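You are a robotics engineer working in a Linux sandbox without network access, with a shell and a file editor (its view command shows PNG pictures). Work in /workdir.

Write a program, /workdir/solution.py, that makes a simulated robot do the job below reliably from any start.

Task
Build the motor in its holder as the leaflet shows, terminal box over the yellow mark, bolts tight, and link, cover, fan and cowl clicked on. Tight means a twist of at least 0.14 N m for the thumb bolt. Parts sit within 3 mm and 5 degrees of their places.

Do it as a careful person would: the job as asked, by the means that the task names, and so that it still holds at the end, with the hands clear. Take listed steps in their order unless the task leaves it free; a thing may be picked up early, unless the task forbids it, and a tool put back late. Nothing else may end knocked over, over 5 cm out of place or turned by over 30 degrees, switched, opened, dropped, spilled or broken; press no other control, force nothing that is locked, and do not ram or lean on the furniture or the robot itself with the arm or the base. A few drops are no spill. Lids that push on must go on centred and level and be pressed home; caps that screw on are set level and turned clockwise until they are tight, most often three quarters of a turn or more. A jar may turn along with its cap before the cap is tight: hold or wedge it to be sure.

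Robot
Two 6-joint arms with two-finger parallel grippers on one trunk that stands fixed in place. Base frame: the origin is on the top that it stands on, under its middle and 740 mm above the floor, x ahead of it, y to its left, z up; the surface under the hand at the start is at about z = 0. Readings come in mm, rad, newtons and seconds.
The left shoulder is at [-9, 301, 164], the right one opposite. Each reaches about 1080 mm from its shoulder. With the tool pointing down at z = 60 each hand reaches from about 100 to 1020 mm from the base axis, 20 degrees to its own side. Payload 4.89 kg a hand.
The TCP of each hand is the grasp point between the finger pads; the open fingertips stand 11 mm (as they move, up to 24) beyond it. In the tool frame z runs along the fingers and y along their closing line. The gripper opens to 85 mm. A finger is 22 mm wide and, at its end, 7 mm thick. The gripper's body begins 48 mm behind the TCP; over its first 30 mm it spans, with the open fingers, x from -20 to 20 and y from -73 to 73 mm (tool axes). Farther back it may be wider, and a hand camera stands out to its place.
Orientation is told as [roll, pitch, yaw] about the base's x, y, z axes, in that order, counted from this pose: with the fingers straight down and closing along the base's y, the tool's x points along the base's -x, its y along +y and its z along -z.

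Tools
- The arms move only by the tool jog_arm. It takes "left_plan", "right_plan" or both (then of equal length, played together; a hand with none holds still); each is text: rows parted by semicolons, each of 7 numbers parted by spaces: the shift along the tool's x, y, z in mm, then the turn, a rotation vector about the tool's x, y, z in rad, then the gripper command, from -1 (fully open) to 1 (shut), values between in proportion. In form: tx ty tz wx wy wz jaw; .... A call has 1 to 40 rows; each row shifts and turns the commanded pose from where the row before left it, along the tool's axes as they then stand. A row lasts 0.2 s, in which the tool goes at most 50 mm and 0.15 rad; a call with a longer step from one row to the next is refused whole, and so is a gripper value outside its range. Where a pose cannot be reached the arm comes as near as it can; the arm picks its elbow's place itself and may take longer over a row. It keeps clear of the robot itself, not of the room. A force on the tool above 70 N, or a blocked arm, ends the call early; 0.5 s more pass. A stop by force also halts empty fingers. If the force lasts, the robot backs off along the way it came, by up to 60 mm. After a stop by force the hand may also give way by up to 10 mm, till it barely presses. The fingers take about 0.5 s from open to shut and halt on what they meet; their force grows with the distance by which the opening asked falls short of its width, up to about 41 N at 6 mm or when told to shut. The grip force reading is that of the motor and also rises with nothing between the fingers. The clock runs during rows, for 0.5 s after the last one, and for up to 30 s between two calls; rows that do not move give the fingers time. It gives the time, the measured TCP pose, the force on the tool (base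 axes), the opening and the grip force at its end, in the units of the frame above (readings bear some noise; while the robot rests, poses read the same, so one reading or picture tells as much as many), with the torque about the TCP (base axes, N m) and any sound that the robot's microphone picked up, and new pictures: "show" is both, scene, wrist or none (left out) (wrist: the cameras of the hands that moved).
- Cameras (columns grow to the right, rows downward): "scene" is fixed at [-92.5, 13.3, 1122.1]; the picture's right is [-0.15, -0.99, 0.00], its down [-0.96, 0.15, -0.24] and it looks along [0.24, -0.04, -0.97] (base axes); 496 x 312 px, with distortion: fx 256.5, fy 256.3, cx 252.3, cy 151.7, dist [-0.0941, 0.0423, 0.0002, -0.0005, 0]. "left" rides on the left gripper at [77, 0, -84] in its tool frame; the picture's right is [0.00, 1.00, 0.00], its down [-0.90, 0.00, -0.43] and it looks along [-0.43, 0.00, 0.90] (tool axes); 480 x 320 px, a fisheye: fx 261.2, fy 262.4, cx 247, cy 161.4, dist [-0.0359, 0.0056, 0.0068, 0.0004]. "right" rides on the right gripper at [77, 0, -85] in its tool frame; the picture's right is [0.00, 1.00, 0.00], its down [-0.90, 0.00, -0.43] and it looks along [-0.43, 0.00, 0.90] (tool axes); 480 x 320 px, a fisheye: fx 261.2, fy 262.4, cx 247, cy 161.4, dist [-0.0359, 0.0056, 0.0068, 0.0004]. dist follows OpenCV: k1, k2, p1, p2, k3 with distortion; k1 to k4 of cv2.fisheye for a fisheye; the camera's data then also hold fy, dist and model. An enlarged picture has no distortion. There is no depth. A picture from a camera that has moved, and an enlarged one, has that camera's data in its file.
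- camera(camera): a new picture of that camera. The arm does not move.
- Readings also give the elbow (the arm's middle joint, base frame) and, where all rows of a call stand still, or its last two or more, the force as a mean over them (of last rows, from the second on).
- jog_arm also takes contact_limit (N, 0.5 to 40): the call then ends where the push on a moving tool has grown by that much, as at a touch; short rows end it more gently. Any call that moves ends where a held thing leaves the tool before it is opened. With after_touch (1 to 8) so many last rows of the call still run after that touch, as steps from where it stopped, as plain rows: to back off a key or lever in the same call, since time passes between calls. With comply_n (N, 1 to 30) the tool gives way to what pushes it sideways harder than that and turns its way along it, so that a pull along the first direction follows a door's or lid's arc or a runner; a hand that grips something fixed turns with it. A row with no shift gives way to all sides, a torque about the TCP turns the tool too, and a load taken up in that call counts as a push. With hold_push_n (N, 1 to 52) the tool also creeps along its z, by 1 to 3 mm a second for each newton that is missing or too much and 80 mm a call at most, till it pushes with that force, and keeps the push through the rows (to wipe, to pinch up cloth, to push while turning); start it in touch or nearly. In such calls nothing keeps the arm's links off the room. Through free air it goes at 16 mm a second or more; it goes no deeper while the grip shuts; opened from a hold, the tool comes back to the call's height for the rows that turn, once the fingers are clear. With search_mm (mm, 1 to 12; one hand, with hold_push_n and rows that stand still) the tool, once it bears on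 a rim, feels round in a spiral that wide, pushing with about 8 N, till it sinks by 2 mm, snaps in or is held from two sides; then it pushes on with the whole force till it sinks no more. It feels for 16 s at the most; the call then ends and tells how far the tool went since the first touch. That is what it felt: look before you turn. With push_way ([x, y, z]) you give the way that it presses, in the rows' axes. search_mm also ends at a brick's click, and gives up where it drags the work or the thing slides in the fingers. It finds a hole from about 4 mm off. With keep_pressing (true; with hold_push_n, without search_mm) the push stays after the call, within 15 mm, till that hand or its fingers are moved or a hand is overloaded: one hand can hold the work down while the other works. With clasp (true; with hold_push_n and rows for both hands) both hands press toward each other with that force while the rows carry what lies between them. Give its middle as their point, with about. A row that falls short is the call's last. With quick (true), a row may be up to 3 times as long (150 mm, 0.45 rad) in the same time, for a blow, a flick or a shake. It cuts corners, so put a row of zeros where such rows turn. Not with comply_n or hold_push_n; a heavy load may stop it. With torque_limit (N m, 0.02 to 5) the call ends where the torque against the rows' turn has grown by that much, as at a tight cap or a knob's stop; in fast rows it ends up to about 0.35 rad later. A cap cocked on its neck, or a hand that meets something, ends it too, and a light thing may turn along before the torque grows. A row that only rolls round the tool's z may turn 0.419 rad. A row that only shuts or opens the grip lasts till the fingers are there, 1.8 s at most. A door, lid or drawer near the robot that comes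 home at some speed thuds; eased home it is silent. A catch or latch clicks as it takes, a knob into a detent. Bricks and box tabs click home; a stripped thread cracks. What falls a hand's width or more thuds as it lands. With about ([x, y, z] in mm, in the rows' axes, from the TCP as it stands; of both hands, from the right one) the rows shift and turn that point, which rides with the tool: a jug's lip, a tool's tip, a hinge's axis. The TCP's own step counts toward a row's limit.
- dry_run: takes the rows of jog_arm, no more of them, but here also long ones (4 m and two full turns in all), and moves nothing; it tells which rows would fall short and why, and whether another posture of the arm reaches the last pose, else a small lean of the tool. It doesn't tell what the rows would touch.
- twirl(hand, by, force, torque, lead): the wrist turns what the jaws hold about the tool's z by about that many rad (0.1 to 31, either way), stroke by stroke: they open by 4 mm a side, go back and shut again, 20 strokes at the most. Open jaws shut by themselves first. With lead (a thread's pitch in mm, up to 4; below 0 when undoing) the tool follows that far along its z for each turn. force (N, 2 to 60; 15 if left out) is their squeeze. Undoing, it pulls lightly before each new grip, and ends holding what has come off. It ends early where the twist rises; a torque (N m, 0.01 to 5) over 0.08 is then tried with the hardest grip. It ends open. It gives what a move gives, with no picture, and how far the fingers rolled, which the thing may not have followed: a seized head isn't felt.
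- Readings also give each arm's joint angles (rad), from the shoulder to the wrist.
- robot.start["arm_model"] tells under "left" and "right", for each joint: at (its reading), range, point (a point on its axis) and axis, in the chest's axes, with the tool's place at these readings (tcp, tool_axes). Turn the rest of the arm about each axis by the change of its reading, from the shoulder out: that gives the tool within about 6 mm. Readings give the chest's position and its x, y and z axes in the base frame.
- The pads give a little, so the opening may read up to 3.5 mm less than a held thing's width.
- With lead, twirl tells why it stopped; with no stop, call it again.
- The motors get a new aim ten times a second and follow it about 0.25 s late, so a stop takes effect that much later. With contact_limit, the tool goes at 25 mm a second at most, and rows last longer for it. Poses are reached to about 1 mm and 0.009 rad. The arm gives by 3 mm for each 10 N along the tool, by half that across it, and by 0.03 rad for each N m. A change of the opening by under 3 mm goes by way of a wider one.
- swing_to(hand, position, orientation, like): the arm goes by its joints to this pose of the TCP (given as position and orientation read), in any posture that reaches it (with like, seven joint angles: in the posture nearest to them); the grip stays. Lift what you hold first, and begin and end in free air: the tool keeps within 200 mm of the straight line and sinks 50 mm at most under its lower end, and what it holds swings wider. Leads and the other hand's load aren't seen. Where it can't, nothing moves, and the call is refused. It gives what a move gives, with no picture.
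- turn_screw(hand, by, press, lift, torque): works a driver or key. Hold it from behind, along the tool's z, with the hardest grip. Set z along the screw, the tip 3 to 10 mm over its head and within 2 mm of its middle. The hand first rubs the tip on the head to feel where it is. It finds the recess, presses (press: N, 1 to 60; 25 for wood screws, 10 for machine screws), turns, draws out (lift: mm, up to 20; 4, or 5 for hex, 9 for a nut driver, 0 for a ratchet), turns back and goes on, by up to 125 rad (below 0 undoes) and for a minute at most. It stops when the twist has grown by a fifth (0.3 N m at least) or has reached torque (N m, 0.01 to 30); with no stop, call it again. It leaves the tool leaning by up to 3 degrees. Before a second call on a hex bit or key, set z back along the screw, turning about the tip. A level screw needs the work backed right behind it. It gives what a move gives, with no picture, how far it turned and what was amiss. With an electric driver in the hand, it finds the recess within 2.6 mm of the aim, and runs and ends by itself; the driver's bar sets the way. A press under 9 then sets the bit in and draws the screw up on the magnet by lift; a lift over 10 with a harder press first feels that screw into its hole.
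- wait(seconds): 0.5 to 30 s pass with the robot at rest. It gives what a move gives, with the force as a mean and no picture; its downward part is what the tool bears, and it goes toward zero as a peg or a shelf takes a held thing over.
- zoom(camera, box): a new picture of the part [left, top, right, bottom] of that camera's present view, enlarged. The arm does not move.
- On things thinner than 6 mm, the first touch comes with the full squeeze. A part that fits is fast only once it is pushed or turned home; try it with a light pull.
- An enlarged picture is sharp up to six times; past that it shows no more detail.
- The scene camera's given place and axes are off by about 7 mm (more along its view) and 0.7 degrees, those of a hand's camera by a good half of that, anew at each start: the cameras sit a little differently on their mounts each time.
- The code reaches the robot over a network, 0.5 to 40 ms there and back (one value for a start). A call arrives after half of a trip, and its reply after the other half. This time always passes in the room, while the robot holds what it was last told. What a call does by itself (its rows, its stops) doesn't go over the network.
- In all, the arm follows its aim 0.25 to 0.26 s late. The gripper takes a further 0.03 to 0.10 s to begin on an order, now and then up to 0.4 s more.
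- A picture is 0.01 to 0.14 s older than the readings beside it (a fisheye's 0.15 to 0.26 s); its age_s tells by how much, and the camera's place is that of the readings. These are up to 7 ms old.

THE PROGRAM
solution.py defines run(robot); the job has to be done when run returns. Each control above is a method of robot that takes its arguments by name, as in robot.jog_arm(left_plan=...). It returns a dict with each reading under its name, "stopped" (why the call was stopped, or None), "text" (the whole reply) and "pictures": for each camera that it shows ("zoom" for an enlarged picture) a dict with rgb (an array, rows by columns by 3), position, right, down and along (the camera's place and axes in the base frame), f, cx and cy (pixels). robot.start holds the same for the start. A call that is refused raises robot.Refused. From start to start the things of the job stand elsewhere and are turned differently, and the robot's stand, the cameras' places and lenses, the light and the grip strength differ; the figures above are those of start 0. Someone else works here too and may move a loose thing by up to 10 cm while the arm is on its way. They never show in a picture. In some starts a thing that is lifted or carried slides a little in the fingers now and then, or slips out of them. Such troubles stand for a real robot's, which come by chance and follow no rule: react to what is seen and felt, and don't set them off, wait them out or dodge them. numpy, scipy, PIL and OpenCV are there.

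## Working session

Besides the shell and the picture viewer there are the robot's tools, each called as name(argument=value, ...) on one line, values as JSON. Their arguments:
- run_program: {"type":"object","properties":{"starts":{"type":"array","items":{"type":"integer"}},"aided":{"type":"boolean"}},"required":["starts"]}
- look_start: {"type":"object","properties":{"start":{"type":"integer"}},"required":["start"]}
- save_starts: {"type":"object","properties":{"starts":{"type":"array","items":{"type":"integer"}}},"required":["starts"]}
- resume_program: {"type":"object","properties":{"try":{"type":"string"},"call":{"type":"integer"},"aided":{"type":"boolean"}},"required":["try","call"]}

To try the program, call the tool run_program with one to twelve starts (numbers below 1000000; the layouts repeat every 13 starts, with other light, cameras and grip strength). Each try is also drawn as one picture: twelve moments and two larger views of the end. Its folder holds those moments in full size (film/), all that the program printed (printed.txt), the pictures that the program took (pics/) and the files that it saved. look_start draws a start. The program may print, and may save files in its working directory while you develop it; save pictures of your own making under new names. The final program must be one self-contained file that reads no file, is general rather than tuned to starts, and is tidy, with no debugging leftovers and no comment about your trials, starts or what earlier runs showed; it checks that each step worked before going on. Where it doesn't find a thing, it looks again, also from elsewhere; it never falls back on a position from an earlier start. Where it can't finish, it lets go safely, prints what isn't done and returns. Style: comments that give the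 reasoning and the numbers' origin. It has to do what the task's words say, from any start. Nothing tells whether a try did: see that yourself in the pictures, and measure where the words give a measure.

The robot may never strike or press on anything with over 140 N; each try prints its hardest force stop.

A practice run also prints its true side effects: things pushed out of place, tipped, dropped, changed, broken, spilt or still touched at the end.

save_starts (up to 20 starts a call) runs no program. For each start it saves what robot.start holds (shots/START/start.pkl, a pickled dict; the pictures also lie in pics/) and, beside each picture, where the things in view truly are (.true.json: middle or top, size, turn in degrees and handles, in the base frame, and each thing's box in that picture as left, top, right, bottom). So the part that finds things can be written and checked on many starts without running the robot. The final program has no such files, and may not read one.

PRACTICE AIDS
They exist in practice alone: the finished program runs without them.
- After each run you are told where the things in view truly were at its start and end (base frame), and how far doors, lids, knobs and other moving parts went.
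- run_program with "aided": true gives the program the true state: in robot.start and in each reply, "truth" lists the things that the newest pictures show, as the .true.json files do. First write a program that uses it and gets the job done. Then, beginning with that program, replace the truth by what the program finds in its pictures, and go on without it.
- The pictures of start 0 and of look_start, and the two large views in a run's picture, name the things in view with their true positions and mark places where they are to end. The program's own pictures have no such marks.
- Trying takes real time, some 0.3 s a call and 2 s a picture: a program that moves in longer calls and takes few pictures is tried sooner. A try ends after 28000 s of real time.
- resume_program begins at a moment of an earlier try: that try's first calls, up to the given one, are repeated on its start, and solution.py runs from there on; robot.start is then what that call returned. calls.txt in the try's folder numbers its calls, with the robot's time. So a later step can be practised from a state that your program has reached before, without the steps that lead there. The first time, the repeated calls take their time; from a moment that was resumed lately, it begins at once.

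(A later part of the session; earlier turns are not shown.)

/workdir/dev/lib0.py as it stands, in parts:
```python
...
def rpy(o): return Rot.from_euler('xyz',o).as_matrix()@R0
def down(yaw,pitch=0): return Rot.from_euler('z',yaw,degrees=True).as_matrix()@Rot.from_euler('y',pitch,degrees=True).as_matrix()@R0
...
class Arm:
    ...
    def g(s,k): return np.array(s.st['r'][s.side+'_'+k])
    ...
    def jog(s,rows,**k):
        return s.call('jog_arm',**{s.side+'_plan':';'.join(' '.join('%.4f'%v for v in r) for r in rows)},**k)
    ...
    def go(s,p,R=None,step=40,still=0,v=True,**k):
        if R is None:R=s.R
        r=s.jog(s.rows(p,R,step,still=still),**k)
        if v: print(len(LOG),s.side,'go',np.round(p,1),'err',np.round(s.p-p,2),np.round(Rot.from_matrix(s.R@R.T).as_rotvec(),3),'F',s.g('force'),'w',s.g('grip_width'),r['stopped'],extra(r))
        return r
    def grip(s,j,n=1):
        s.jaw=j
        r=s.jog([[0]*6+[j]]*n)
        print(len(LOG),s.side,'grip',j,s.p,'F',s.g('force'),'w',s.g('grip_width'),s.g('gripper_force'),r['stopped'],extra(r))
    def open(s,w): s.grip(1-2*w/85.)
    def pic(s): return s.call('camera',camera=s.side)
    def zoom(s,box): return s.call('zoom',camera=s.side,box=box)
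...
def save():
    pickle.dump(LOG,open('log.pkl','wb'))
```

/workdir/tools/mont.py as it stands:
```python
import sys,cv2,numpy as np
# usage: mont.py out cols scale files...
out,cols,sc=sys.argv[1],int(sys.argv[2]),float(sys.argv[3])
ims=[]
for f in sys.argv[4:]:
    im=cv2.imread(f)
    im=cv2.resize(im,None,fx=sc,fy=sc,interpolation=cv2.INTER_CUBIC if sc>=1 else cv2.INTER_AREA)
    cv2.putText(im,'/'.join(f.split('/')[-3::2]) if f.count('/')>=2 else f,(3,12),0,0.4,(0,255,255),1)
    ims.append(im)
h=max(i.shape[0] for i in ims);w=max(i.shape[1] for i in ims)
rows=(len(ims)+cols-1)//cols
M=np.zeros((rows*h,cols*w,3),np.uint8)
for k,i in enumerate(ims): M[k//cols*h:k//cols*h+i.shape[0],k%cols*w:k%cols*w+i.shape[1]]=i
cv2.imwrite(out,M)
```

View /workdir/tmp/a.png

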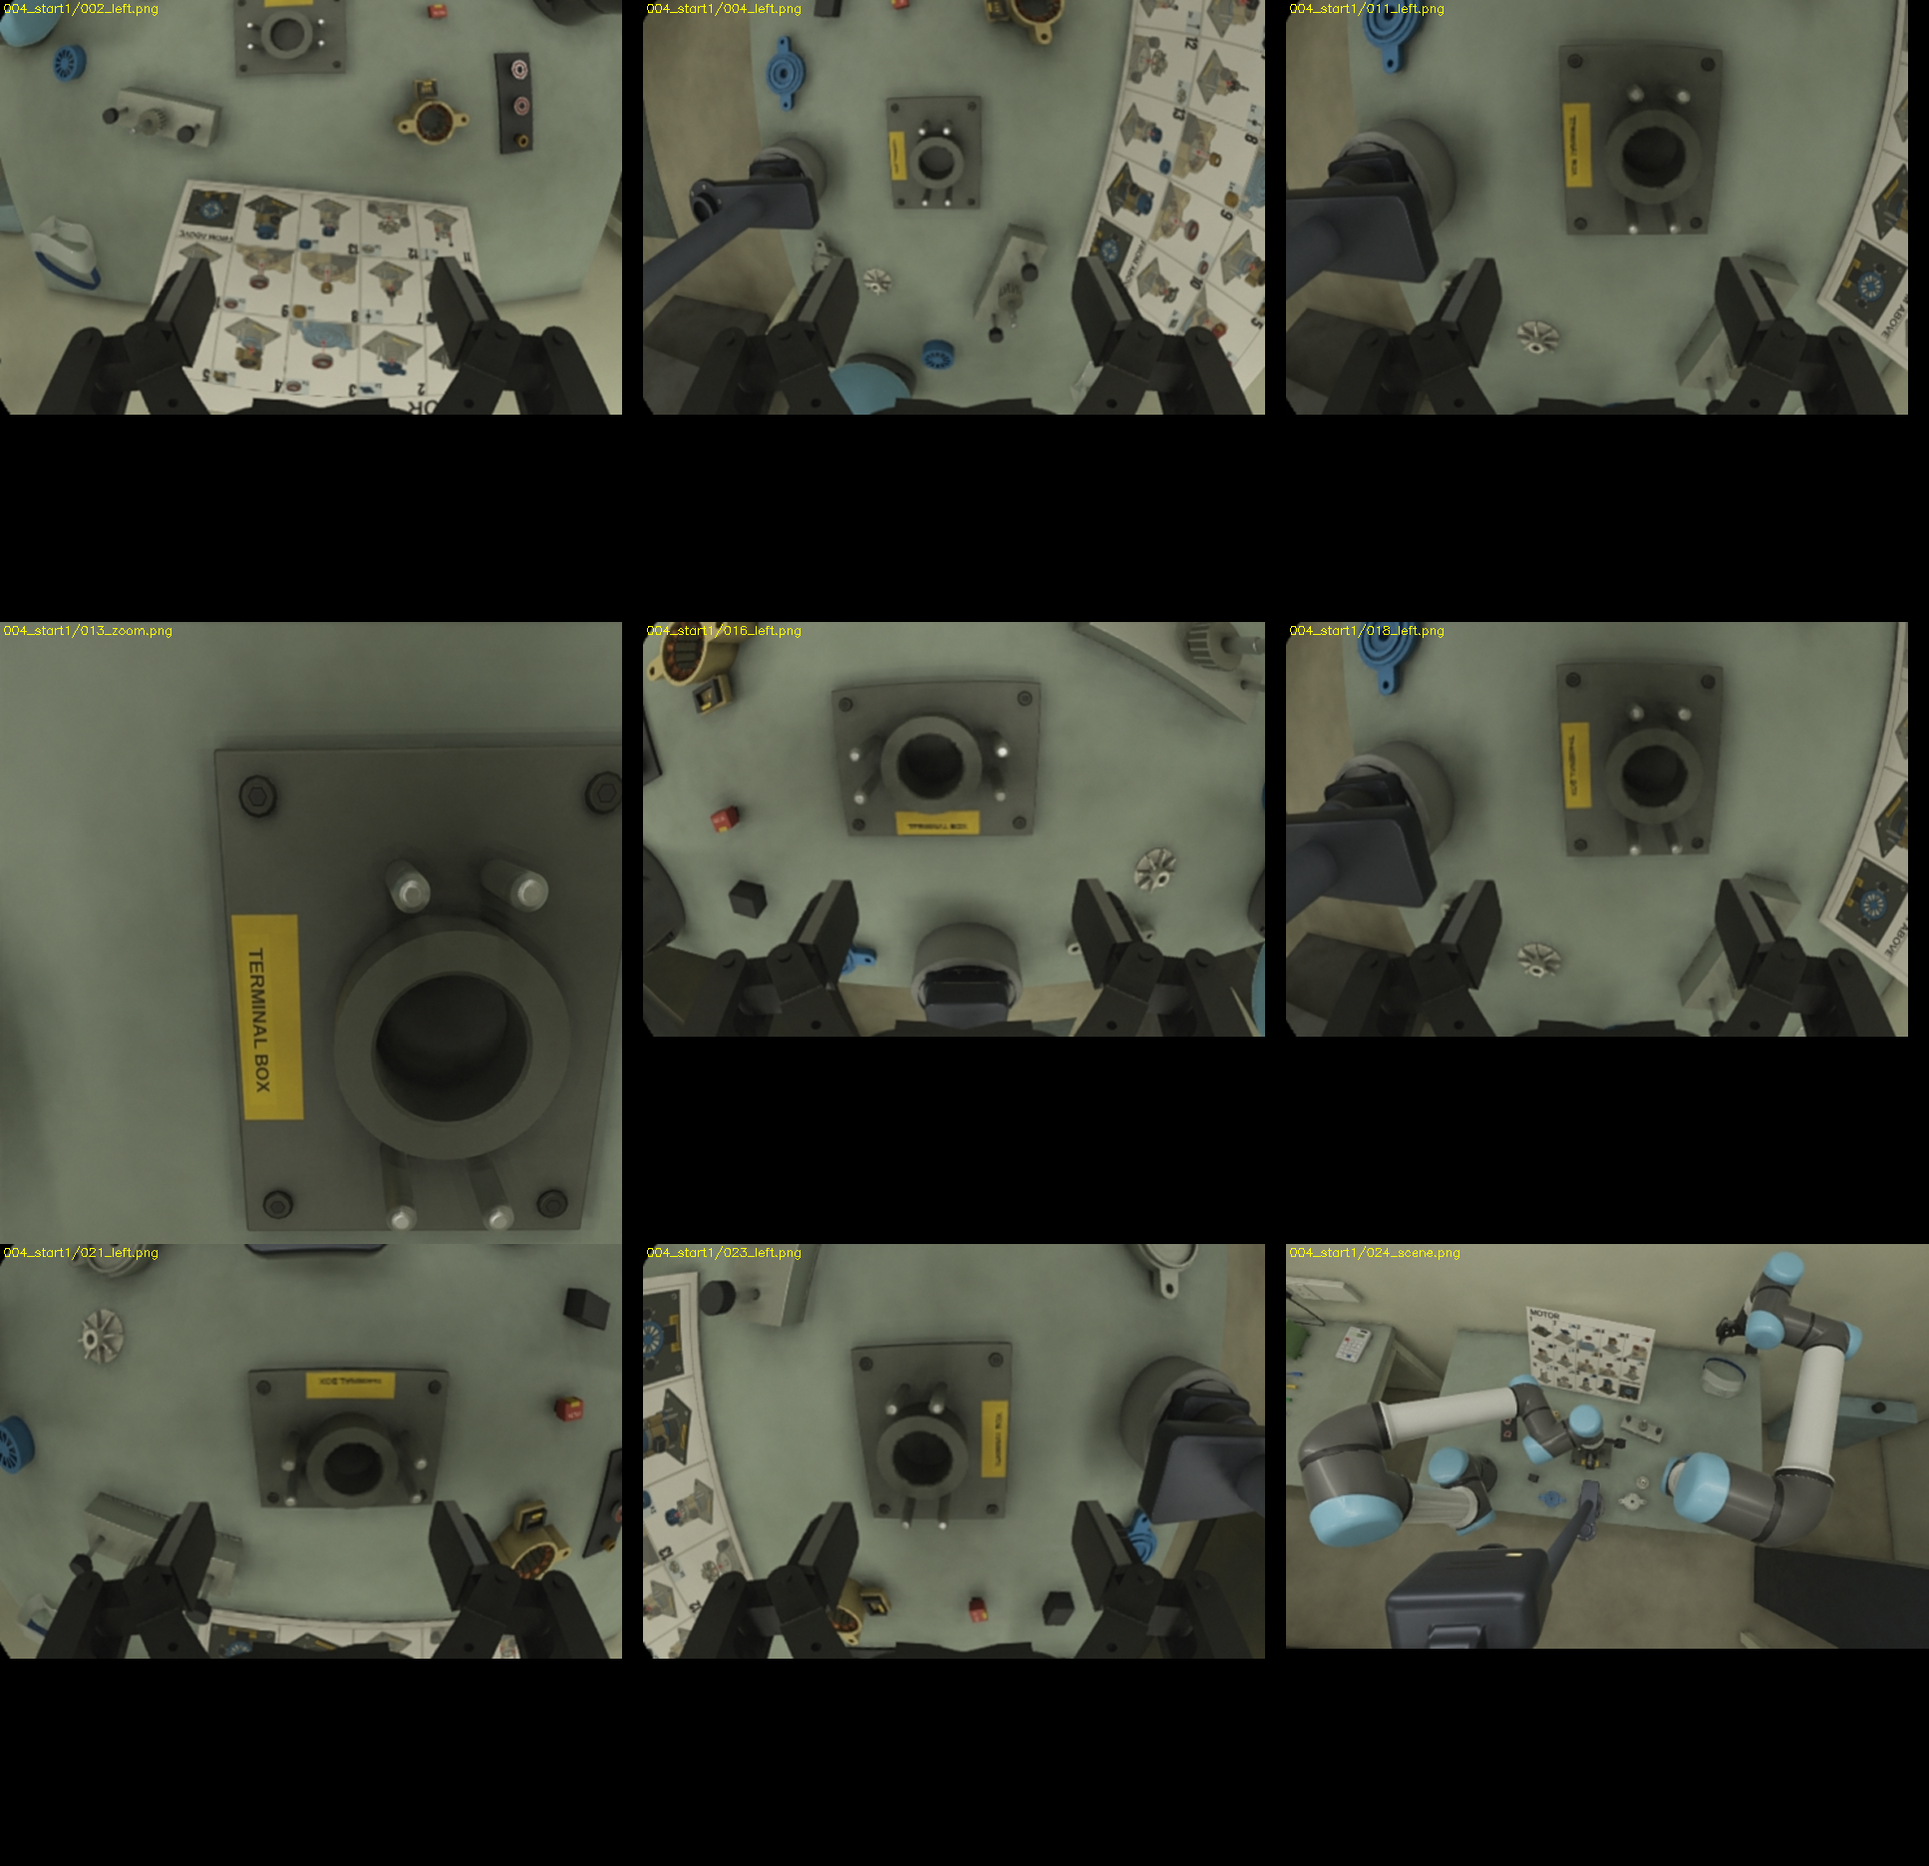

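```bash
cd /workdir; cat > tmp/t.py <<'E'
import sys; sys.path.insert(0,'dev')
from lib0 import *
np.set_printoptions(precision=4,suppress=True,linewidth=200)
log=pickle.load(open('runs/004_start1/log.pkl','rb'))
st=pickle.load(open('shots/1/start.pkl','rb'))
m=st['arm_model']['left']
def fk(q):
    R=np.eye(3);t=np.zeros(3)
    for i in range(7):
        a=np.array(m['axis'][i]);p=np.array(m['point'][i])
        Ri=Rot.from_rotvec(a*(q[i]-m['at'][i])).as_matrix()
        t=t+R@(p-Ri@p);R=R@Ri
    return R@np.array(m['tcp'])+t+[0,0,164],R@np.array(m['tool_axes']).T
for n,k,r in [('camera',{},st)]+log:
    if 'left_position' in r: p=np.array(r['left_position']);R=rpy(r['left_orientation']);q=r['left_joint angles']
    for c,P in r.get('pictures',{}).items():
        if c in('scene','right'):continue
        C=np.array([P['right'],P['down'],P['along']]).T
        pf,Rf=fk(q)
        print(c,p,R.T@(P['position']-p),Rot.from_matrix(R.T@C).as_euler('zyx'),pf-p,Rot.from_matrix(Rf@R.T).as_rotvec(),P['f'],P['cx'],P['cy'],P['rgb'].shape)
print(log[7][2]['text'])
E
python3 tmp/t.py
cat > dev/e2.py <<'E'
def run(robot):
    st={'r':robot.start}
    L=Arm(robot,'left',st);Rr=Arm(robot,'right',st)
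    L.go([300,60,350],down(0))
    L.go([200,0,140],down(-90))
    def show(t):
        print(t,st['r']['clock'],L.p,L.g('orientation'),L.g('force'),L.g('joint angles'))
    for rows in ([[0,0,0,0,0,0]],[[0,0,0,0,0,0]]*5,[[0.2,0,0,0,0,0]],[[0.2,0,0,0,0,0]],[[0.2,0,0,0,0,0]],[[0.2,0,0,0,0,0]],[[0.2,0,0,0,0,0]],[[-1,0,0,0,0,0]],[[0,1,0,0,0,0]],[[0,-1,0,0,0,0]],[[0,0,1,0,0,0]],[[0,0,-1,0,0,0]],
       [[0,0,20,0,0,0]],[[0,0,-20,0,0,0]],[[0,0,20,0,0,0]],[[0,0,-20,0,0,0]],[[30,0,0,0,0,0]],[[-30,0,0,0,0,0]],[[0,30,0,0,0,0]],[[0,-30,0,0,0,0]],[[0,0,0,0.01,0,0]],[[0,0,0,-0.01,0,0]],[[0,0,0,0,0,.4]],[[0,0,0,0,0,-.4]],[[0,0,0,0,0,0]]*5):
        L.jog([r+[-1] for r in rows]);show(rows[0])
    for j in (-.5,0,.5,.8,1,-1):
        L.grip(j);L.pic()
    save()
E
cat dev/lib0.py dev/e2.py > solution.py
```

```text
left [559.4  42.7 350.2] [ 76.4  -0.3 -84.6] [ 1.5703 -0.4461  0.0002] [0.0922 0.1782 0.1529] [ 0.0001 -0.0001 -0.    ] 261.2 247.0 161.4 (320, 480, 3)
left [299.5  61.1 350.1] [ 76.3462  -0.7    -84.7294] [ 1.5701 -0.4466  0.0003] [ 0.1863 -0.2455  0.0723] [-0.0002 -0.0007 -0.    ] 261.2 247.0 161.4 (320, 480, 3)
left [229.5  57.9 300. ] [ 76.4717   0.6624 -84.7487] [ 1.569  -0.445  -0.0024] [ 0.3645 -0.2151 -0.0335] [ 0.0002  0.     -0.    ] 261.2 247.0 161.4 (320, 480, 3)
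left [169.2   0.2 141.6] [ 76.4242   0.6667 -84.9204] [ 1.5705 -0.4445 -0.0017] [-0.5649  0.5066 -0.1243] [ 0.002 -0.    -0.   ] 261.2 247.0 161.4 (320, 480, 3)
zoom [170.2   0.5 139.9] [ 76.4765   0.769  -84.5851] [ 1.5702 -0.4458 -0.0023] [ 0.037  -0.0862 -0.0374] [-0.001  -0.0001 -0.    ] 598.4 260.4 428.6 (480, 480, 3)
left [171.1   0.6 138.7] [ 77.4396   0.3913 -84.49  ] [ 1.569  -0.444  -0.0012] [ 0.1232 -0.2789  0.1763] [-0.0008  0.0001  0.0002] 261.2 247.0 161.4 (320, 480, 3)
left [169.5   0.2 140.1] [ 76.5939   0.7382 -84.5641] [ 1.5695 -0.4448 -0.0027] [ 0.6185 -0.3399  0.1862] [-0.0007 -0.0014  0.001 ] 261.2 247.0 161.4 (320, 480, 3)
left [170.4   0.3 139.2] [ 76.0542  -0.0449 -84.5723] [ 1.5717 -0.4455 -0.0002] [ 0.0474  0.2266 -0.1897] [ 0.0015  0.0013 -0.001 ] 261.2 247.0 161.4 (320, 480, 3)
left [169.6  -0.1 140.8] [ 77.2554  -0.7843 -84.9686] [ 1.5703 -0.4434  0.0007] [-0.3736  0.2016 -0.1404] [-0.0008  0.0022 -0.    ] 261.2 247.0 161.4 (320, 480, 3)
left hand would fall short: row 4 (row 4: the arm would meet the robot's body; short by 11.0 mm and 0.0 rad; no clear posture reaches the last pose from here; it does with the tool turned by [-0.367, 0.367, 0.0] rad about the base axes)
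```

run_program(starts=[1], aided=true)

```text
start 1: the program ran to its end; ended at 31 s after 39 calls; force stops 0; side effects: none; picture: runs/005_start1/film.png
truly, at the start (base frame, mm): drive shield middle [9.0, 135.0, 9.0], turned -91.0 degrees; ball bearing middle [221.0, 331.0, 17.0], turned -79.0 degrees; small stator middle [291.0, 198.0, 20.0], turned -80.0 degrees; rotor middle [288.0, -152.0, 58.0], turned -108.0 degrees; spacer sleeve middle [323.0, 350.0, 18.0], turned -79.0 degrees; ball bearing middle [272.0, 340.0, 17.0], turned -79.0 degrees; rear shield middle [29.0, -140.0, 13.0], turned -86.0 degrees; thumb bolt middle [305.0, -99.0, 42.0], turned -108.0 degrees; thumb bolt middle [271.0, -206.0, 42.0], turned -108.0 degrees; delta link middle [159.0, 206.0, 10.0], turned -79.0 degrees; terminal cover middle [74.0, 211.0, 13.0], turned -99.0 degrees; fan middle [99.0, -171.0, 9.0], turned -93.0 degrees; fan cowl middle [183.0, -325.0, 13.0], turned -63.0 degrees; leaflet middle [508.0, 61.0, 133.0], turned -96.0 degrees; safety goggles middle [528.0, -440.0, 37.0], turned -105.0 degrees; drilled block middle [288.0, -152.0, 17.0], turned -108.0 degrees
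truly, at the end (base frame, mm): drive shield middle [9.0, 135.0, 9.0], turned -91.0 degrees; ball bearing middle [221.0, 331.0, 17.0], turned -79.0 degrees; small stator middle [291.0, 198.0, 20.0], turned -80.0 degrees; rotor middle [288.0, -152.0, 58.0], turned -108.0 degrees; rear shield middle [29.0, -140.0, 13.0], turned -86.0 degrees; thumb bolt middle [305.0, -99.0, 42.0], turned -108.0 degrees; thumb bolt middle [271.0, -206.0, 42.0], turned -108.0 degrees; delta link middle [159.0, 206.0, 10.0], turned -79.0 degrees; terminal cover middle [74.0, 211.0, 13.0], turned -99.0 degrees; fan middle [99.0, -171.0, 9.0], turned -93.0 degrees; fan cowl middle [183.0, -325.0, 13.0], turned -63.0 degrees; drilled block middle [288.0, -152.0, 17.0], turned -108.0 degrees; safety goggles middle [528.0, -440.0, 37.0], turned -105.0 degrees; leaflet middle [508.0, 61.0, 133.0], turned -96.0 degrees; bearing plate middle [272.0, 340.0, 9.0], turned -79.0 degrees
18   2.187  1.569 -0.625]
[0, 0, -20, 0, 0, 0] 16.1 [199.9  -0.9 140.8] [ 0.    -0.003 -1.567] [ 0.9  0.7 -0.3] [ 0.942 -0.026  0.     2.15   2.128  1.569 -0.627]
[0, 0, 20, 0, 0, 0] 16.9 [198.9  -1.3 120.7] [-0.002 -0.002 -1.567] [ 0.4 -0.1  0.1] [ 0.944  0.007  0.     2.18   2.187  1.569 -0.623]
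[0, 0, -20, 0, 0, 0] 17.6 [198.6  -0.6 140. ] [ 0.    -0.003 -1.567] [-0.6 -0.9 -1.6] [ 0.944 -0.028  0.     2.154  2.128  1.569 -0.625]
[30, 0, 0, 0, 0, 0] 18.3 [198.5  29.9 140.4] [-0.002 -0.005 -1.567] [-0.8  0.2  0. ] [ 0.897 -0.103  0.     2.224  2.124  1.566 -0.67 ]
[-30, 0, 0, 0, 0, 0] 19.1 [198.5  -2.  141. ] [ 0.     0.002 -1.567] [ 0.2 -0.3 -1.1] [ 0.948 -0.024  0.     2.147  2.122  1.571 -0.621]
[0, 30, 0, 0, 0, 0] 19.8 [228.4  -1.8 141. ] [-0.004 -0.002 -1.567] [0.2 0.4 0.5] [ 8.900e-01  2.000e-03  0.000e+00  2.122e+00  2.122e+00  1.567e+00
 -6.790e-01]
[0, -30, 0, 0, 0, 0] 20.5 [198.8  -1.9 140.7] [ 0.002 -0.002 -1.568] [-0.9 -0.8 -0.4] [ 0.946 -0.024  0.     2.15   2.128  1.571 -0.621]
[0, 0, 0, 0.01, 0, 0] 21.3 [199.3  -1.9 140.8] [-0.008 -0.004 -1.567] [ 0.2 -0.5  0.7] [ 0.941 -0.024  0.     2.147  2.121  1.562 -0.627]
[0, 0, 0, -0.01, 0, 0] 22.0 [198.9  -2.  140.7] [ 0.    -0.002 -1.568] [0.  0.2 0.3] [ 0.946 -0.024  0.     2.149  2.126  1.569 -0.623]
[0, 0, 0, 0, 0, 0.4] 22.8 [198.8  -1.9 139.9] [ 0.    -0.002 -1.977] [0.5 0.6 0.5] [ 0.946 -0.023  0.     2.15   2.128  1.569 -1.033]
[0, 0, 0, 0, 0, -0.4] 23.6 [198.5  -1.1 139.6] [ 0.    -0.002 -1.571] [-0.4  0.  -0.5] [ 0.944 -0.024  0.     2.152  2.129  1.569 -0.627]
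[0, 0, 0, 0, 0, 0] 25.1 [198.8  -1.  140.5] [ 0.    -0.002 -1.571] [ 0.2 -0.2  0.5] [ 0.944 -0.026  0.     2.152  2.128  1.569 -0.627]
28 left grip -0.5 [198.8  -1.  140.4] F [ 0.4  0.5 -0.6] w 64.3 0.0 None left joints allow a turn about the tool's z of: [2.443, -3.665]
30 left grip 0 [198.8  -1.  140.4] F [ 0.   0.4 -1. ] w 42.4 0.0 None left joints allow a turn about the tool's z of: [2.443, -3.665]
32 left grip 0.5 [198.8  -1.  140.3] F [-0.1  0.2 -0.3] w 21.4 0.0 None left joints allow a turn about the tool's z of: [2.443, -3.665]
34 left grip 0.8 [198.8  -1.  140.3] F [ 0.7 -0.5 -0.1] w 8.7 0.1 None left joints allow a turn about the tool's z of: [2.443, -3.665]
36 left grip 1 [198.8  -1.  140.2] F [ 0.  -0.2 -0.1] w 0.0 22.4 None left joints allow a turn about the tool's z of: [2.443, -3.665]
38 left grip -1 [198.7  -1.  140.2] F [-0.2  0.2  0.4] w 85.2 0.0 None left joints allow a turn about the tool's z of: [2.443, -3.665]
```

```bash
cd /workdir; head -22 runs/005_start1/printed.txt | cut -c1-170
```

```text
1 left go [300  60 350] err [-0.2  1.5 -0.1] [ 0.    -0.002  0.   ] F [-0.1  0.  -0.2] w 85.2 None left joints allow a turn about the tool's z of: [3.665, -2.269]
2 left go [200   0 140] err [-1.  -2.8  0.5] [ 0.  0. -0.] F [-0.1 -0.9  0. ] w 85.2 None left joints allow a turn about the tool's z of: [2.443, -3.665]
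[0, 0, 0, 0, 0, 0] 5.8 [199.2  -2.6 140.6] [-0.002 -0.002 -1.567] [ 0.8 -0.6 -0.6] [ 0.946 -0.023  0.     2.147  2.126  1.569 -0.623]
[0, 0, 0, 0, 0, 0] 7.3 [199.2  -2.6 140.7] [-0.002 -0.002 -1.567] [-0.2  0.1 -0.5] [ 0.946 -0.023  0.     2.147  2.126  1.569 -0.623]
[0.2, 0, 0, 0, 0, 0] 8.0 [199.1  -1.5 140.9] [-0.002 -0.002 -1.567] [-0.3  0.3  0.8] [ 0.944 -0.024  0.     2.15   2.126  1.569 -0.623]
[0.2, 0, 0, 0, 0, 0] 8.8 [199.1  -1.6 140.9] [-0.002 -0.002 -1.567] [-0.1 -0.5  0.6] [ 0.944 -0.024  0.     2.15   2.126  1.569 -0.623]
[0.2, 0, 0, 0, 0, 0] 9.5 [199.   -0.6 140.7] [-0.002 -0.002 -1.567] [0.8 0.5 0.2] [ 0.942 -0.028  0.     2.152  2.126  1.569 -0.625]
[0.2, 0, 0, 0, 0, 0] 10.2 [198.9  -0.6 140.7] [-0.002 -0.002 -1.567] [-0.6 -0.8 -0.4] [ 0.942 -0.028  0.     2.152  2.126  1.569 -0.625]
[0.2, 0, 0, 0, 0, 0] 11.0 [198.9  -0.6 140.7] [-0.002 -0.002 -1.567] [-0.6 -0.8 -0.8] [ 0.942 -0.028  0.     2.152  2.126  1.569 -0.625]
[-1, 0, 0, 0, 0, 0] 11.7 [198.9  -0.6 140.7] [-0.002 -0.002 -1.567] [-0.1  0.5  0. ] [ 0.942 -0.028  0.     2.152  2.126  1.569 -0.625]
[0, 1, 0, 0, 0, 0] 12.4 [200.1  -1.7 140.7] [-0.002 -0.002 -1.567] [-0.1 -0.1 -0.2] [ 0.942 -0.024  0.     2.149  2.126  1.569 -0.625]
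[0, -1, 0, 0, 0, 0] 13.2 [198.8  -1.6 140.6] [ 0.    -0.002 -1.567] [-0.3  0.1 -0.2] [ 0.944 -0.024  0.     2.15   2.126  1.569 -0.623]
[0, 0, 1, 0, 0, 0] 13.9 [200.1  -1.5 139. ] [-0.002 -0.002 -1.567] [0.3 0.1 0.1] [ 0.942 -0.021  0.     2.152  2.131  1.569 -0.627]
[0, 0, -1, 0, 0, 0] 14.7 [200.1  -1.4 140. ] [ 0.    -0.002 -1.567] [-0.1 -0.2 -0.9] [ 0.942 -0.023  0.     2.15   2.128  1.569 -0.625]
[0, 0, 20, 0, 0, 0] 15.4 [199.3  -1.1 120.8] [-0.002 -0.002 -1.567] [-0.5  0.  -0.9] [ 0.944  0.005  0.     2.18   2.187  1.569 -0.625]
[0, 0, -20, 0, 0, 0] 16.1 [199.9  -0.9 140.8] [ 0.    -0.003 -1.567] [ 0.9  0.7 -0.3] [ 0.942 -0.026  0.     2.15   2.128  1.569 -0.627]
[0, 0, 20, 0, 0, 0] 16.9 [198.9  -1.3 120.7] [-0.002 -0.002 -1.567] [ 0.4 -0.1  0.1] [ 0.944  0.007  0.     2.18   2.187  1.569 -0.623]
[0, 0, -20, 0, 0, 0] 17.6 [198.6  -0.6 140. ] [ 0.    -0.003 -1.567] [-0.6 -0.9 -1.6] [ 0.944 -0.028  0.     2.154  2.128  1.569 -0.625]
[30, 0, 0, 0, 0, 0] 18.3 [198.5  29.9 140.4] [-0.002 -0.005 -1.567] [-0.8  0.2  0. ] [ 0.897 -0.103  0.     2.224  2.124  1.566 -0.67 ]
[-30, 0, 0, 0, 0, 0] 19.1 [198.5  -2.  141. ] [ 0.     0.002 -1.567] [ 0.2 -0.3 -1.1] [ 0.948 -0.024  0.     2.147  2.122  1.571 -0.621]
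[0, 30, 0, 0, 0, 0] 19.8 [228.4  -1.8 141. ] [-0.004 -0.002 -1.567] [0.2 0.4 0.5] [ 8.900e-01  2.000e-03  0.000e+00  2.122e+00  2.122e+00  1.567e+00
 -6.790e-01]
```

```bash
cd /workdir; cat >> dev/lib0.py <<'E'
CAMP=np.array([77,0,-84.6]);CAMR=np.array([[0,1,0],[-.9028,0,-.4301],[-.4301,0,.9028]]).T
def fish(Xc):
    Xc=np.atleast_2d(Xc);r=np.hypot(Xc[:,0],Xc[:,1])+1e-9;t=np.arctan2(r,Xc[:,2]);k=[-0.0359,0.0056,0.0068,0.0004]
    td=t*(1+k[0]*t**2+k[1]*t**4+k[2]*t**6+k[3]*t**8)
    return np.c_[247+261.2*td*Xc[:,0]/r,161.4+262.4*td*Xc[:,1]/r]
def zoom_at(A,X,rad):
    Xc=CAMR.T@(A.R.T@(np.array(X)-A.p)-CAMP)
    u=fish(Xc)[0];h=max(32,261*rad/np.linalg.norm(Xc))
    b=[max(0,u[0]-h),max(0,u[1]-h),min(480,u[0]+h),min(320,u[1]+h)]
    return A.zoom([int(v) for v in b])
def view(A,X,rad,yaw,z,ang):
    R=down(yaw);X=np.array(X,float)
    off=(z+84.6-X[2])*np.tan(np.radians(ang))-77
    p=X+R[:,0]*off;p[2]=z
    A.go(p,R,still=1,v=False)
    if np.linalg.norm(A.p-p)>4: print('SHORT',p,A.p,A.st['r']['stopped'])
    return zoom_at(A,X,rad)
E
cat > dev/e3.py <<'E'
def run(robot):
    st={'r':robot.start}
    L=Arm(robot,'left',st);Q=Arm(robot,'right',st)
    L.go([300,60,350],down(0))
    L.go([200,0,200],down(-90))
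    H=[178,2,20]
    for y,z,a in ((-90,110,5),(-90,110,35),(-180,110,10),(-135,90,45),(90,110,10),(45,200,10),(-90,220,10)):
        view(L,H,85,y,z,a)
    for X,rad,z,ys in (([9,135,10],50,70,(-150,-120)),([291,198,20],55,80,(-90,0)),([291-40,198-7,20],22,80,(-90,0)),([159,206,10],20,50,(-180,0)),([74,211,10],25,60,(-180,-135)),([221,331,17],20,50,(-180,-180)),([323,350,18],20,50,(0,0))):
        L.go([*L.p[:2],150],v=False);L.go([max(X[0],120),X[1],150],down(-90),v=False)
        view(L,X,rad,ys[0],z,5);view(L,X,rad,ys[1],z,45)
    L.go([*L.p[:2],200]);L.go([350,450,300],down(0))
    Q.go([300,-250,300],down(90))
    for X,rad,z,ys in (([288,-152,70],55,150,(90,90)),([271,-206,60],35,150,(90,90)),([29,-140,13],52,70,(150,120)),([99,-171,9],25,50,(180,135)),([183,-325,13],35,60,(180,180))):
        Q.go([*Q.p[:2],170],v=False);Q.go([max(X[0],120),X[1],170],down(90),v=False)
        view(Q,X,rad,ys[0],z,5);view(Q,X,rad,ys[1],z,45)
    Q.go([*Q.p[:2],200]);Q.go([200,-50,200],down(90))
    for y,z,a in ((90,130,5),(180,130,10),(0,130,10),(-90,130,10)):
        view(Q,H,85,y,z,a)
    save()
E
cat dev/lib0.py dev/e3.py > solution.py
```

```text
(no output)
```

run_program(starts=[1], aided=true)

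```text
start 1: the program crashed; ended at 59 s after 50 calls; force stops 0; side effects: none; picture: runs/006_start1/film.png
truly, at the start (base frame, mm): drive shield middle [9.0, 135.0, 9.0], turned -91.0 degrees; ball bearing middle [221.0, 331.0, 17.0], turned -79.0 degrees; small stator middle [291.0, 198.0, 20.0], turned -80.0 degrees; rotor middle [288.0, -152.0, 58.0], turned -108.0 degrees; spacer sleeve middle [323.0, 350.0, 18.0], turned -79.0 degrees; ball bearing middle [272.0, 340.0, 17.0], turned -79.0 degrees; rear shield middle [29.0, -140.0, 13.0], turned -86.0 degrees; thumb bolt middle [305.0, -99.0, 42.0], turned -108.0 degrees; thumb bolt middle [271.0, -206.0, 42.0], turned -108.0 degrees; delta link middle [159.0, 206.0, 10.0], turned -79.0 degrees; terminal cover middle [74.0, 211.0, 13.0], turned -99.0 degrees; fan middle [99.0, -171.0, 9.0], turned -93.0 degrees; fan cowl middle [183.0, -325.0, 13.0], turned -63.0 degrees; leaflet middle [508.0, 61.0, 133.0], turned -96.0 degrees; safety goggles middle [528.0, -440.0, 37.0], turned -105.0 degrees; drilled block middle [288.0, -152.0, 17.0], turned -108.0 degrees
truly, at the end (base frame, mm): drive shield middle [9.0, 135.0, 9.0], turned -91.0 degrees; ball bearing middle [221.0, 331.0, 17.0], turned -79.0 degrees; small stator middle [291.0, 198.0, 20.0], turned -80.0 degrees; rotor middle [288.0, -152.0, 58.0], turned -108.0 degrees; spacer sleeve middle [323.0, 350.0, 18.0], turned -79.0 degrees; ball bearing middle [272.0, 340.0, 17.0], turned -79.0 degrees; rear shield middle [29.0, -140.0, 13.0], turned -86.0 degrees; thumb bolt middle [305.0, -99.0, 42.0], turned -108.0 degrees; thumb bolt middle [271.0, -206.0, 42.0], turned -108.0 degrees; delta link middle [159.0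, 206.0, 10.0], turned -79.0 degrees; terminal cover middle [74.0, 211.0, 13.0], turned -99.0 degrees; fan middle [99.0, -171.0, 9.0], turned -93.0 degrees; fan cowl middle [183.0, -325.0, 13.0], turned -63.0 degrees; bearing plate middle [272.0, 340.0, 9.0], turned -79.0 degrees; safety goggles middle [528.0, -440.0, 37.0], turned -105.0 degrees; drilled block middle [288.0, -152.0, 17.0], turned -108.0 degrees
1 left go [300  60 350] err [-0.5  1.1  0.1] [ 0.    -0.003  0.   ] F [0.4 0.3 0.1] w 85.2 None left joints allow a turn about the tool's z of: [3.665, -2.269]
2 left go [200   0 200] err [-0.5 -2.6  0.5] [ 0.004 -0.002  0.002] F [-1.   0.6 -0.9] w 85.2 None left joints allow a turn about the tool's z of: [2.443, -3.665]
SHORT [178.          48.21330917 110.        ] [193.   51.2 103.1] None
SHORT [199.45636396  23.45636396 200.        ] [193.3  49.9 103.1] None
SHORT [ 92.90108748 206.          50.        ] [ 98.1 205.6  59.4] None
SHORT [111.4 206.   50. ] [ 98.1 205.7  59.3] None
SHORT [  8.77597411 211.          60.        ] [ 88.3 211.4 125.4] None
SHORT [114.7293506 251.7293506  60.       ] [ 88.3 211.3 125.4] None
SHORT [154.28866683 331.          50.        ] [ 93.2 215.2 149. ] None
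Traceback (most recent call last):
  File "solution.py", line 75, in run
    view(L,X,rad,ys[0],z,5);view(L,X,rad,ys[1],z,45)
    ~~~~^^^^^^^^^^^^^^^^^^^
  File "solution.py", line 64, in view
    return zoom_at(A,X,rad)
  File "solution.py", line 57, in zoom_at
    return A.zoom([int(v) for v in b])
           ~~~~~~^^^^^^^^^^^^^^^^^^^^^
  File "solution.py", line 43, in zoom
    def zoom(s,box): return s.call('zoom',camera=s.side,box=box)
                            ~~~~~~^^^^^^^^^^^^^^^^^^^^^^^^^^^^^^
  File "solution.py", line 16, in call
    r=getattr(s.r,name)(**k)
Refused: -5 is not a number from 0 to 320
```

```bash
cd /workdir; python3 tools/mont.py tmp/a.png 4 1 $(ls runs/006_start1/pics/*zoom.png | sed -n 8,19p);  python3 tools/mont.py tmp/b.png 4 1 $(ls runs/006_start1/pics/*zoom.png | sed -n 20,31p)
```

```text
Traceback (most recent call last):
  File "/workdir/tools/mont.py", line 10, in <module>
    h=max(i.shape[0] for i in ims);w=max(i.shape[1] for i in ims)
ValueError: max() iterable argument is empty
```

View /workdir/tmp/a.png

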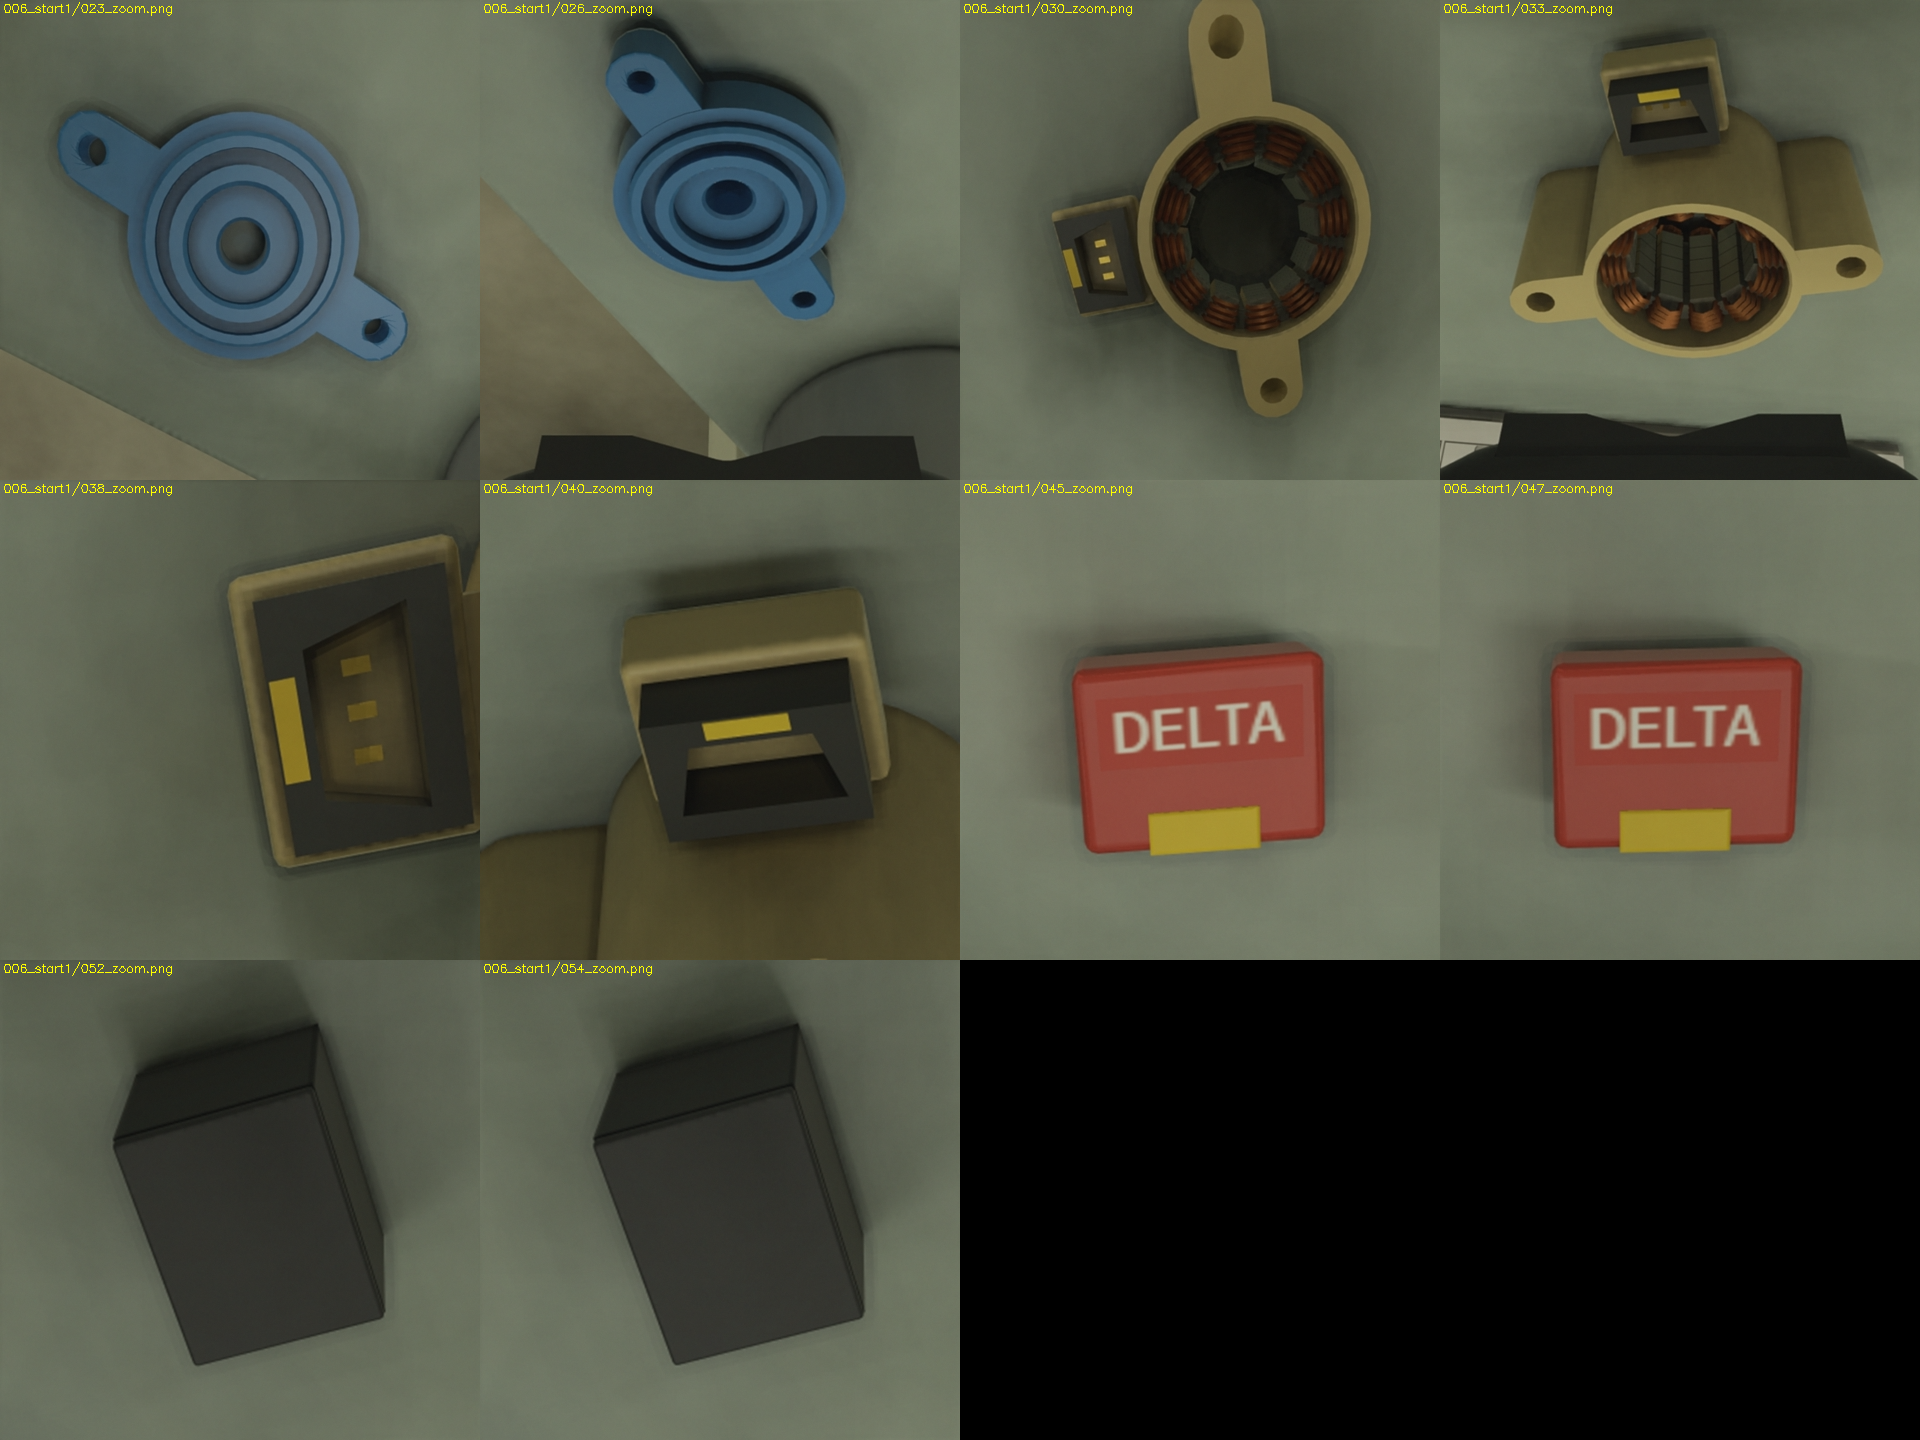

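View /workdir/tmp/b.png

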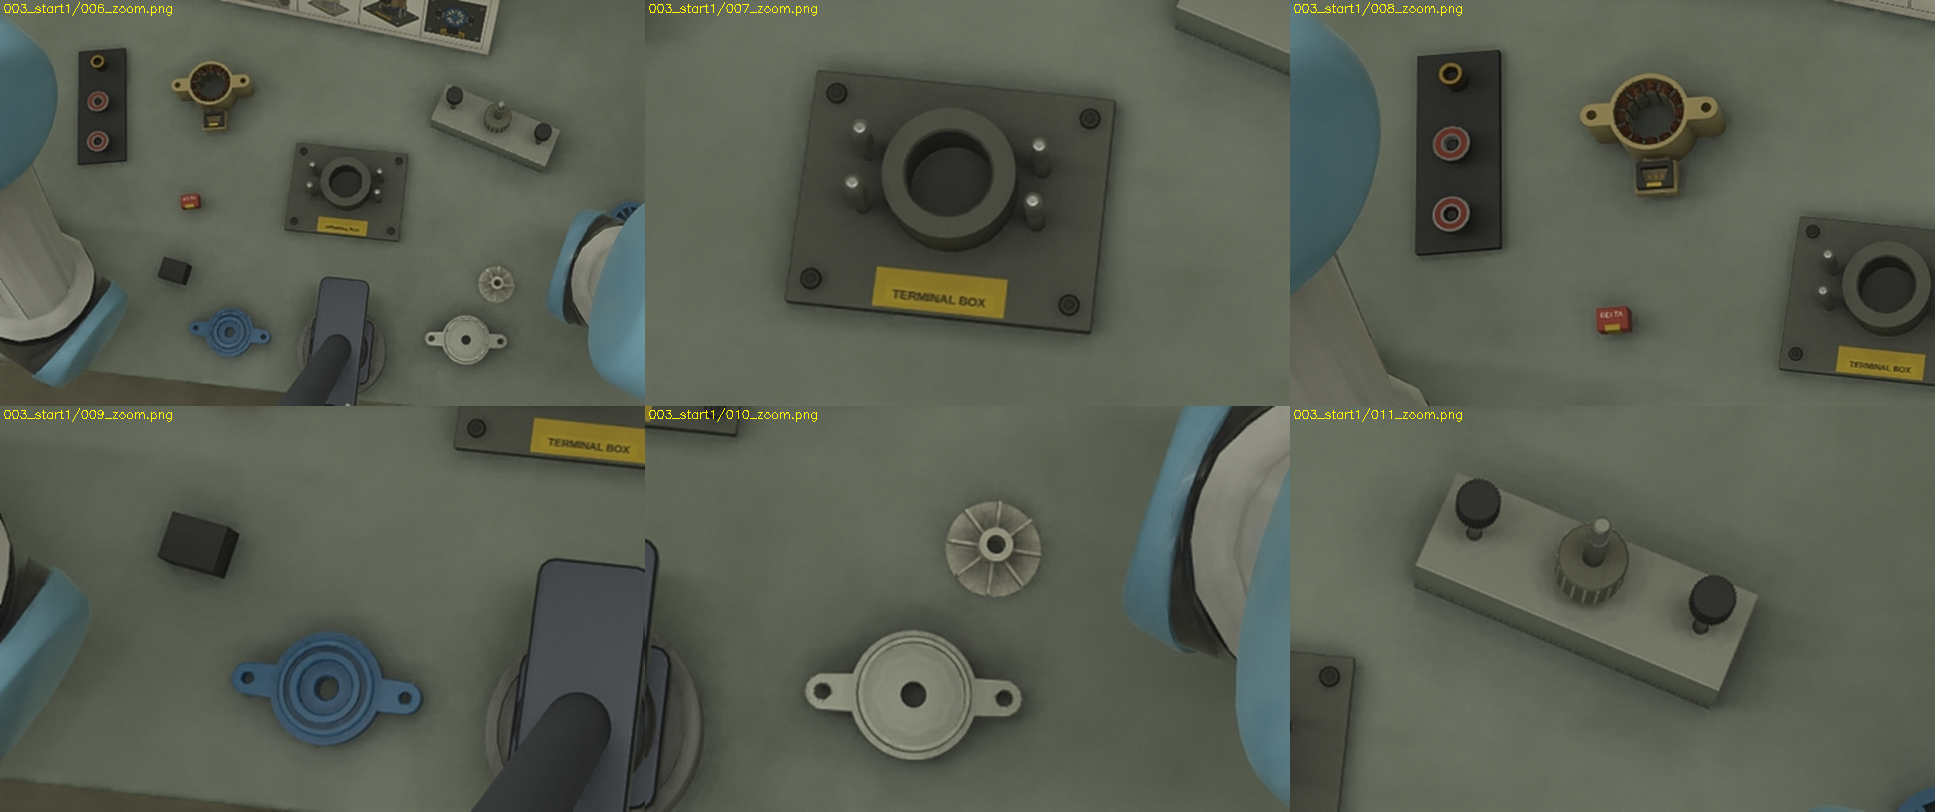

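```bash
cd /workdir; cat >> dev/lib0.py <<'E'
def yawof(R): return np.degrees(np.arctan2(-R[1,0],-R[0,0]))
def dry(A,way):
    p=A.p;R=A.R;y=yawof(R);rows=[]
    for w in way:
        rows.append([*(R.T@(np.array(w[:3])-p)),0,0,-np.radians(w[3]-y),A.jaw])
        p=np.array(w[:3]);y=w[3];R=down(y)
    return A.r.dry_run(**{A.side+'_plan':';'.join(' '.join('%.4f'%v for v in r) for r in rows)})['text']
E
cat > dev/e4.py <<'E'
import re
def run(robot):
    st={'r':robot.start}
    L=Arm(robot,'left',st);Q=Arm(robot,'right',st)
    L.go([300,100,350],down(0))
    L.go([300,100,200],down(-60))
    t=time.time()
    def short(t):
        m=re.findall(r'row (\d): (.*?); short by ([\d.]+) mm and ([\d.]+)',t)
        return [(a,b[:46],float(c),d) for a,b,c,d in m]
    d=np.array([.6,-.8]);B=np.array([60,420])
    for z in (10,60,120,200,300):
        for y in (-170,-135,-90,-45,0,45,90,130):
            s=dry(L,[[*(B+400*d),z,y],[*(B+140*d),z,y]])
            print('R',z,y,[(a,b,round(140+c),e) for a,b,c,e in short(s)] or s)
    print(time.time()-t)
    for z in (10,100,250):
        for y in (-180,-135,-90,-45,0,45,90):
            s=dry(L,[[300,0,z,y],[0,0,z,y]])
            s2=dry(L,[[300,120,z,y],[0,120,z,y]])
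            s3=dry(L,[[300,165,z,y],[0,165,z,y],[0,0,z,y]])
            print('M',z,y,[[(a,b[-8:],c) for a,b,c,e in short(q)] for q in (s,s2,s3)])
    print(time.time()-t)
E
cat dev/lib0.py dev/e4.py > solution.py
```

```text
(no output)
```

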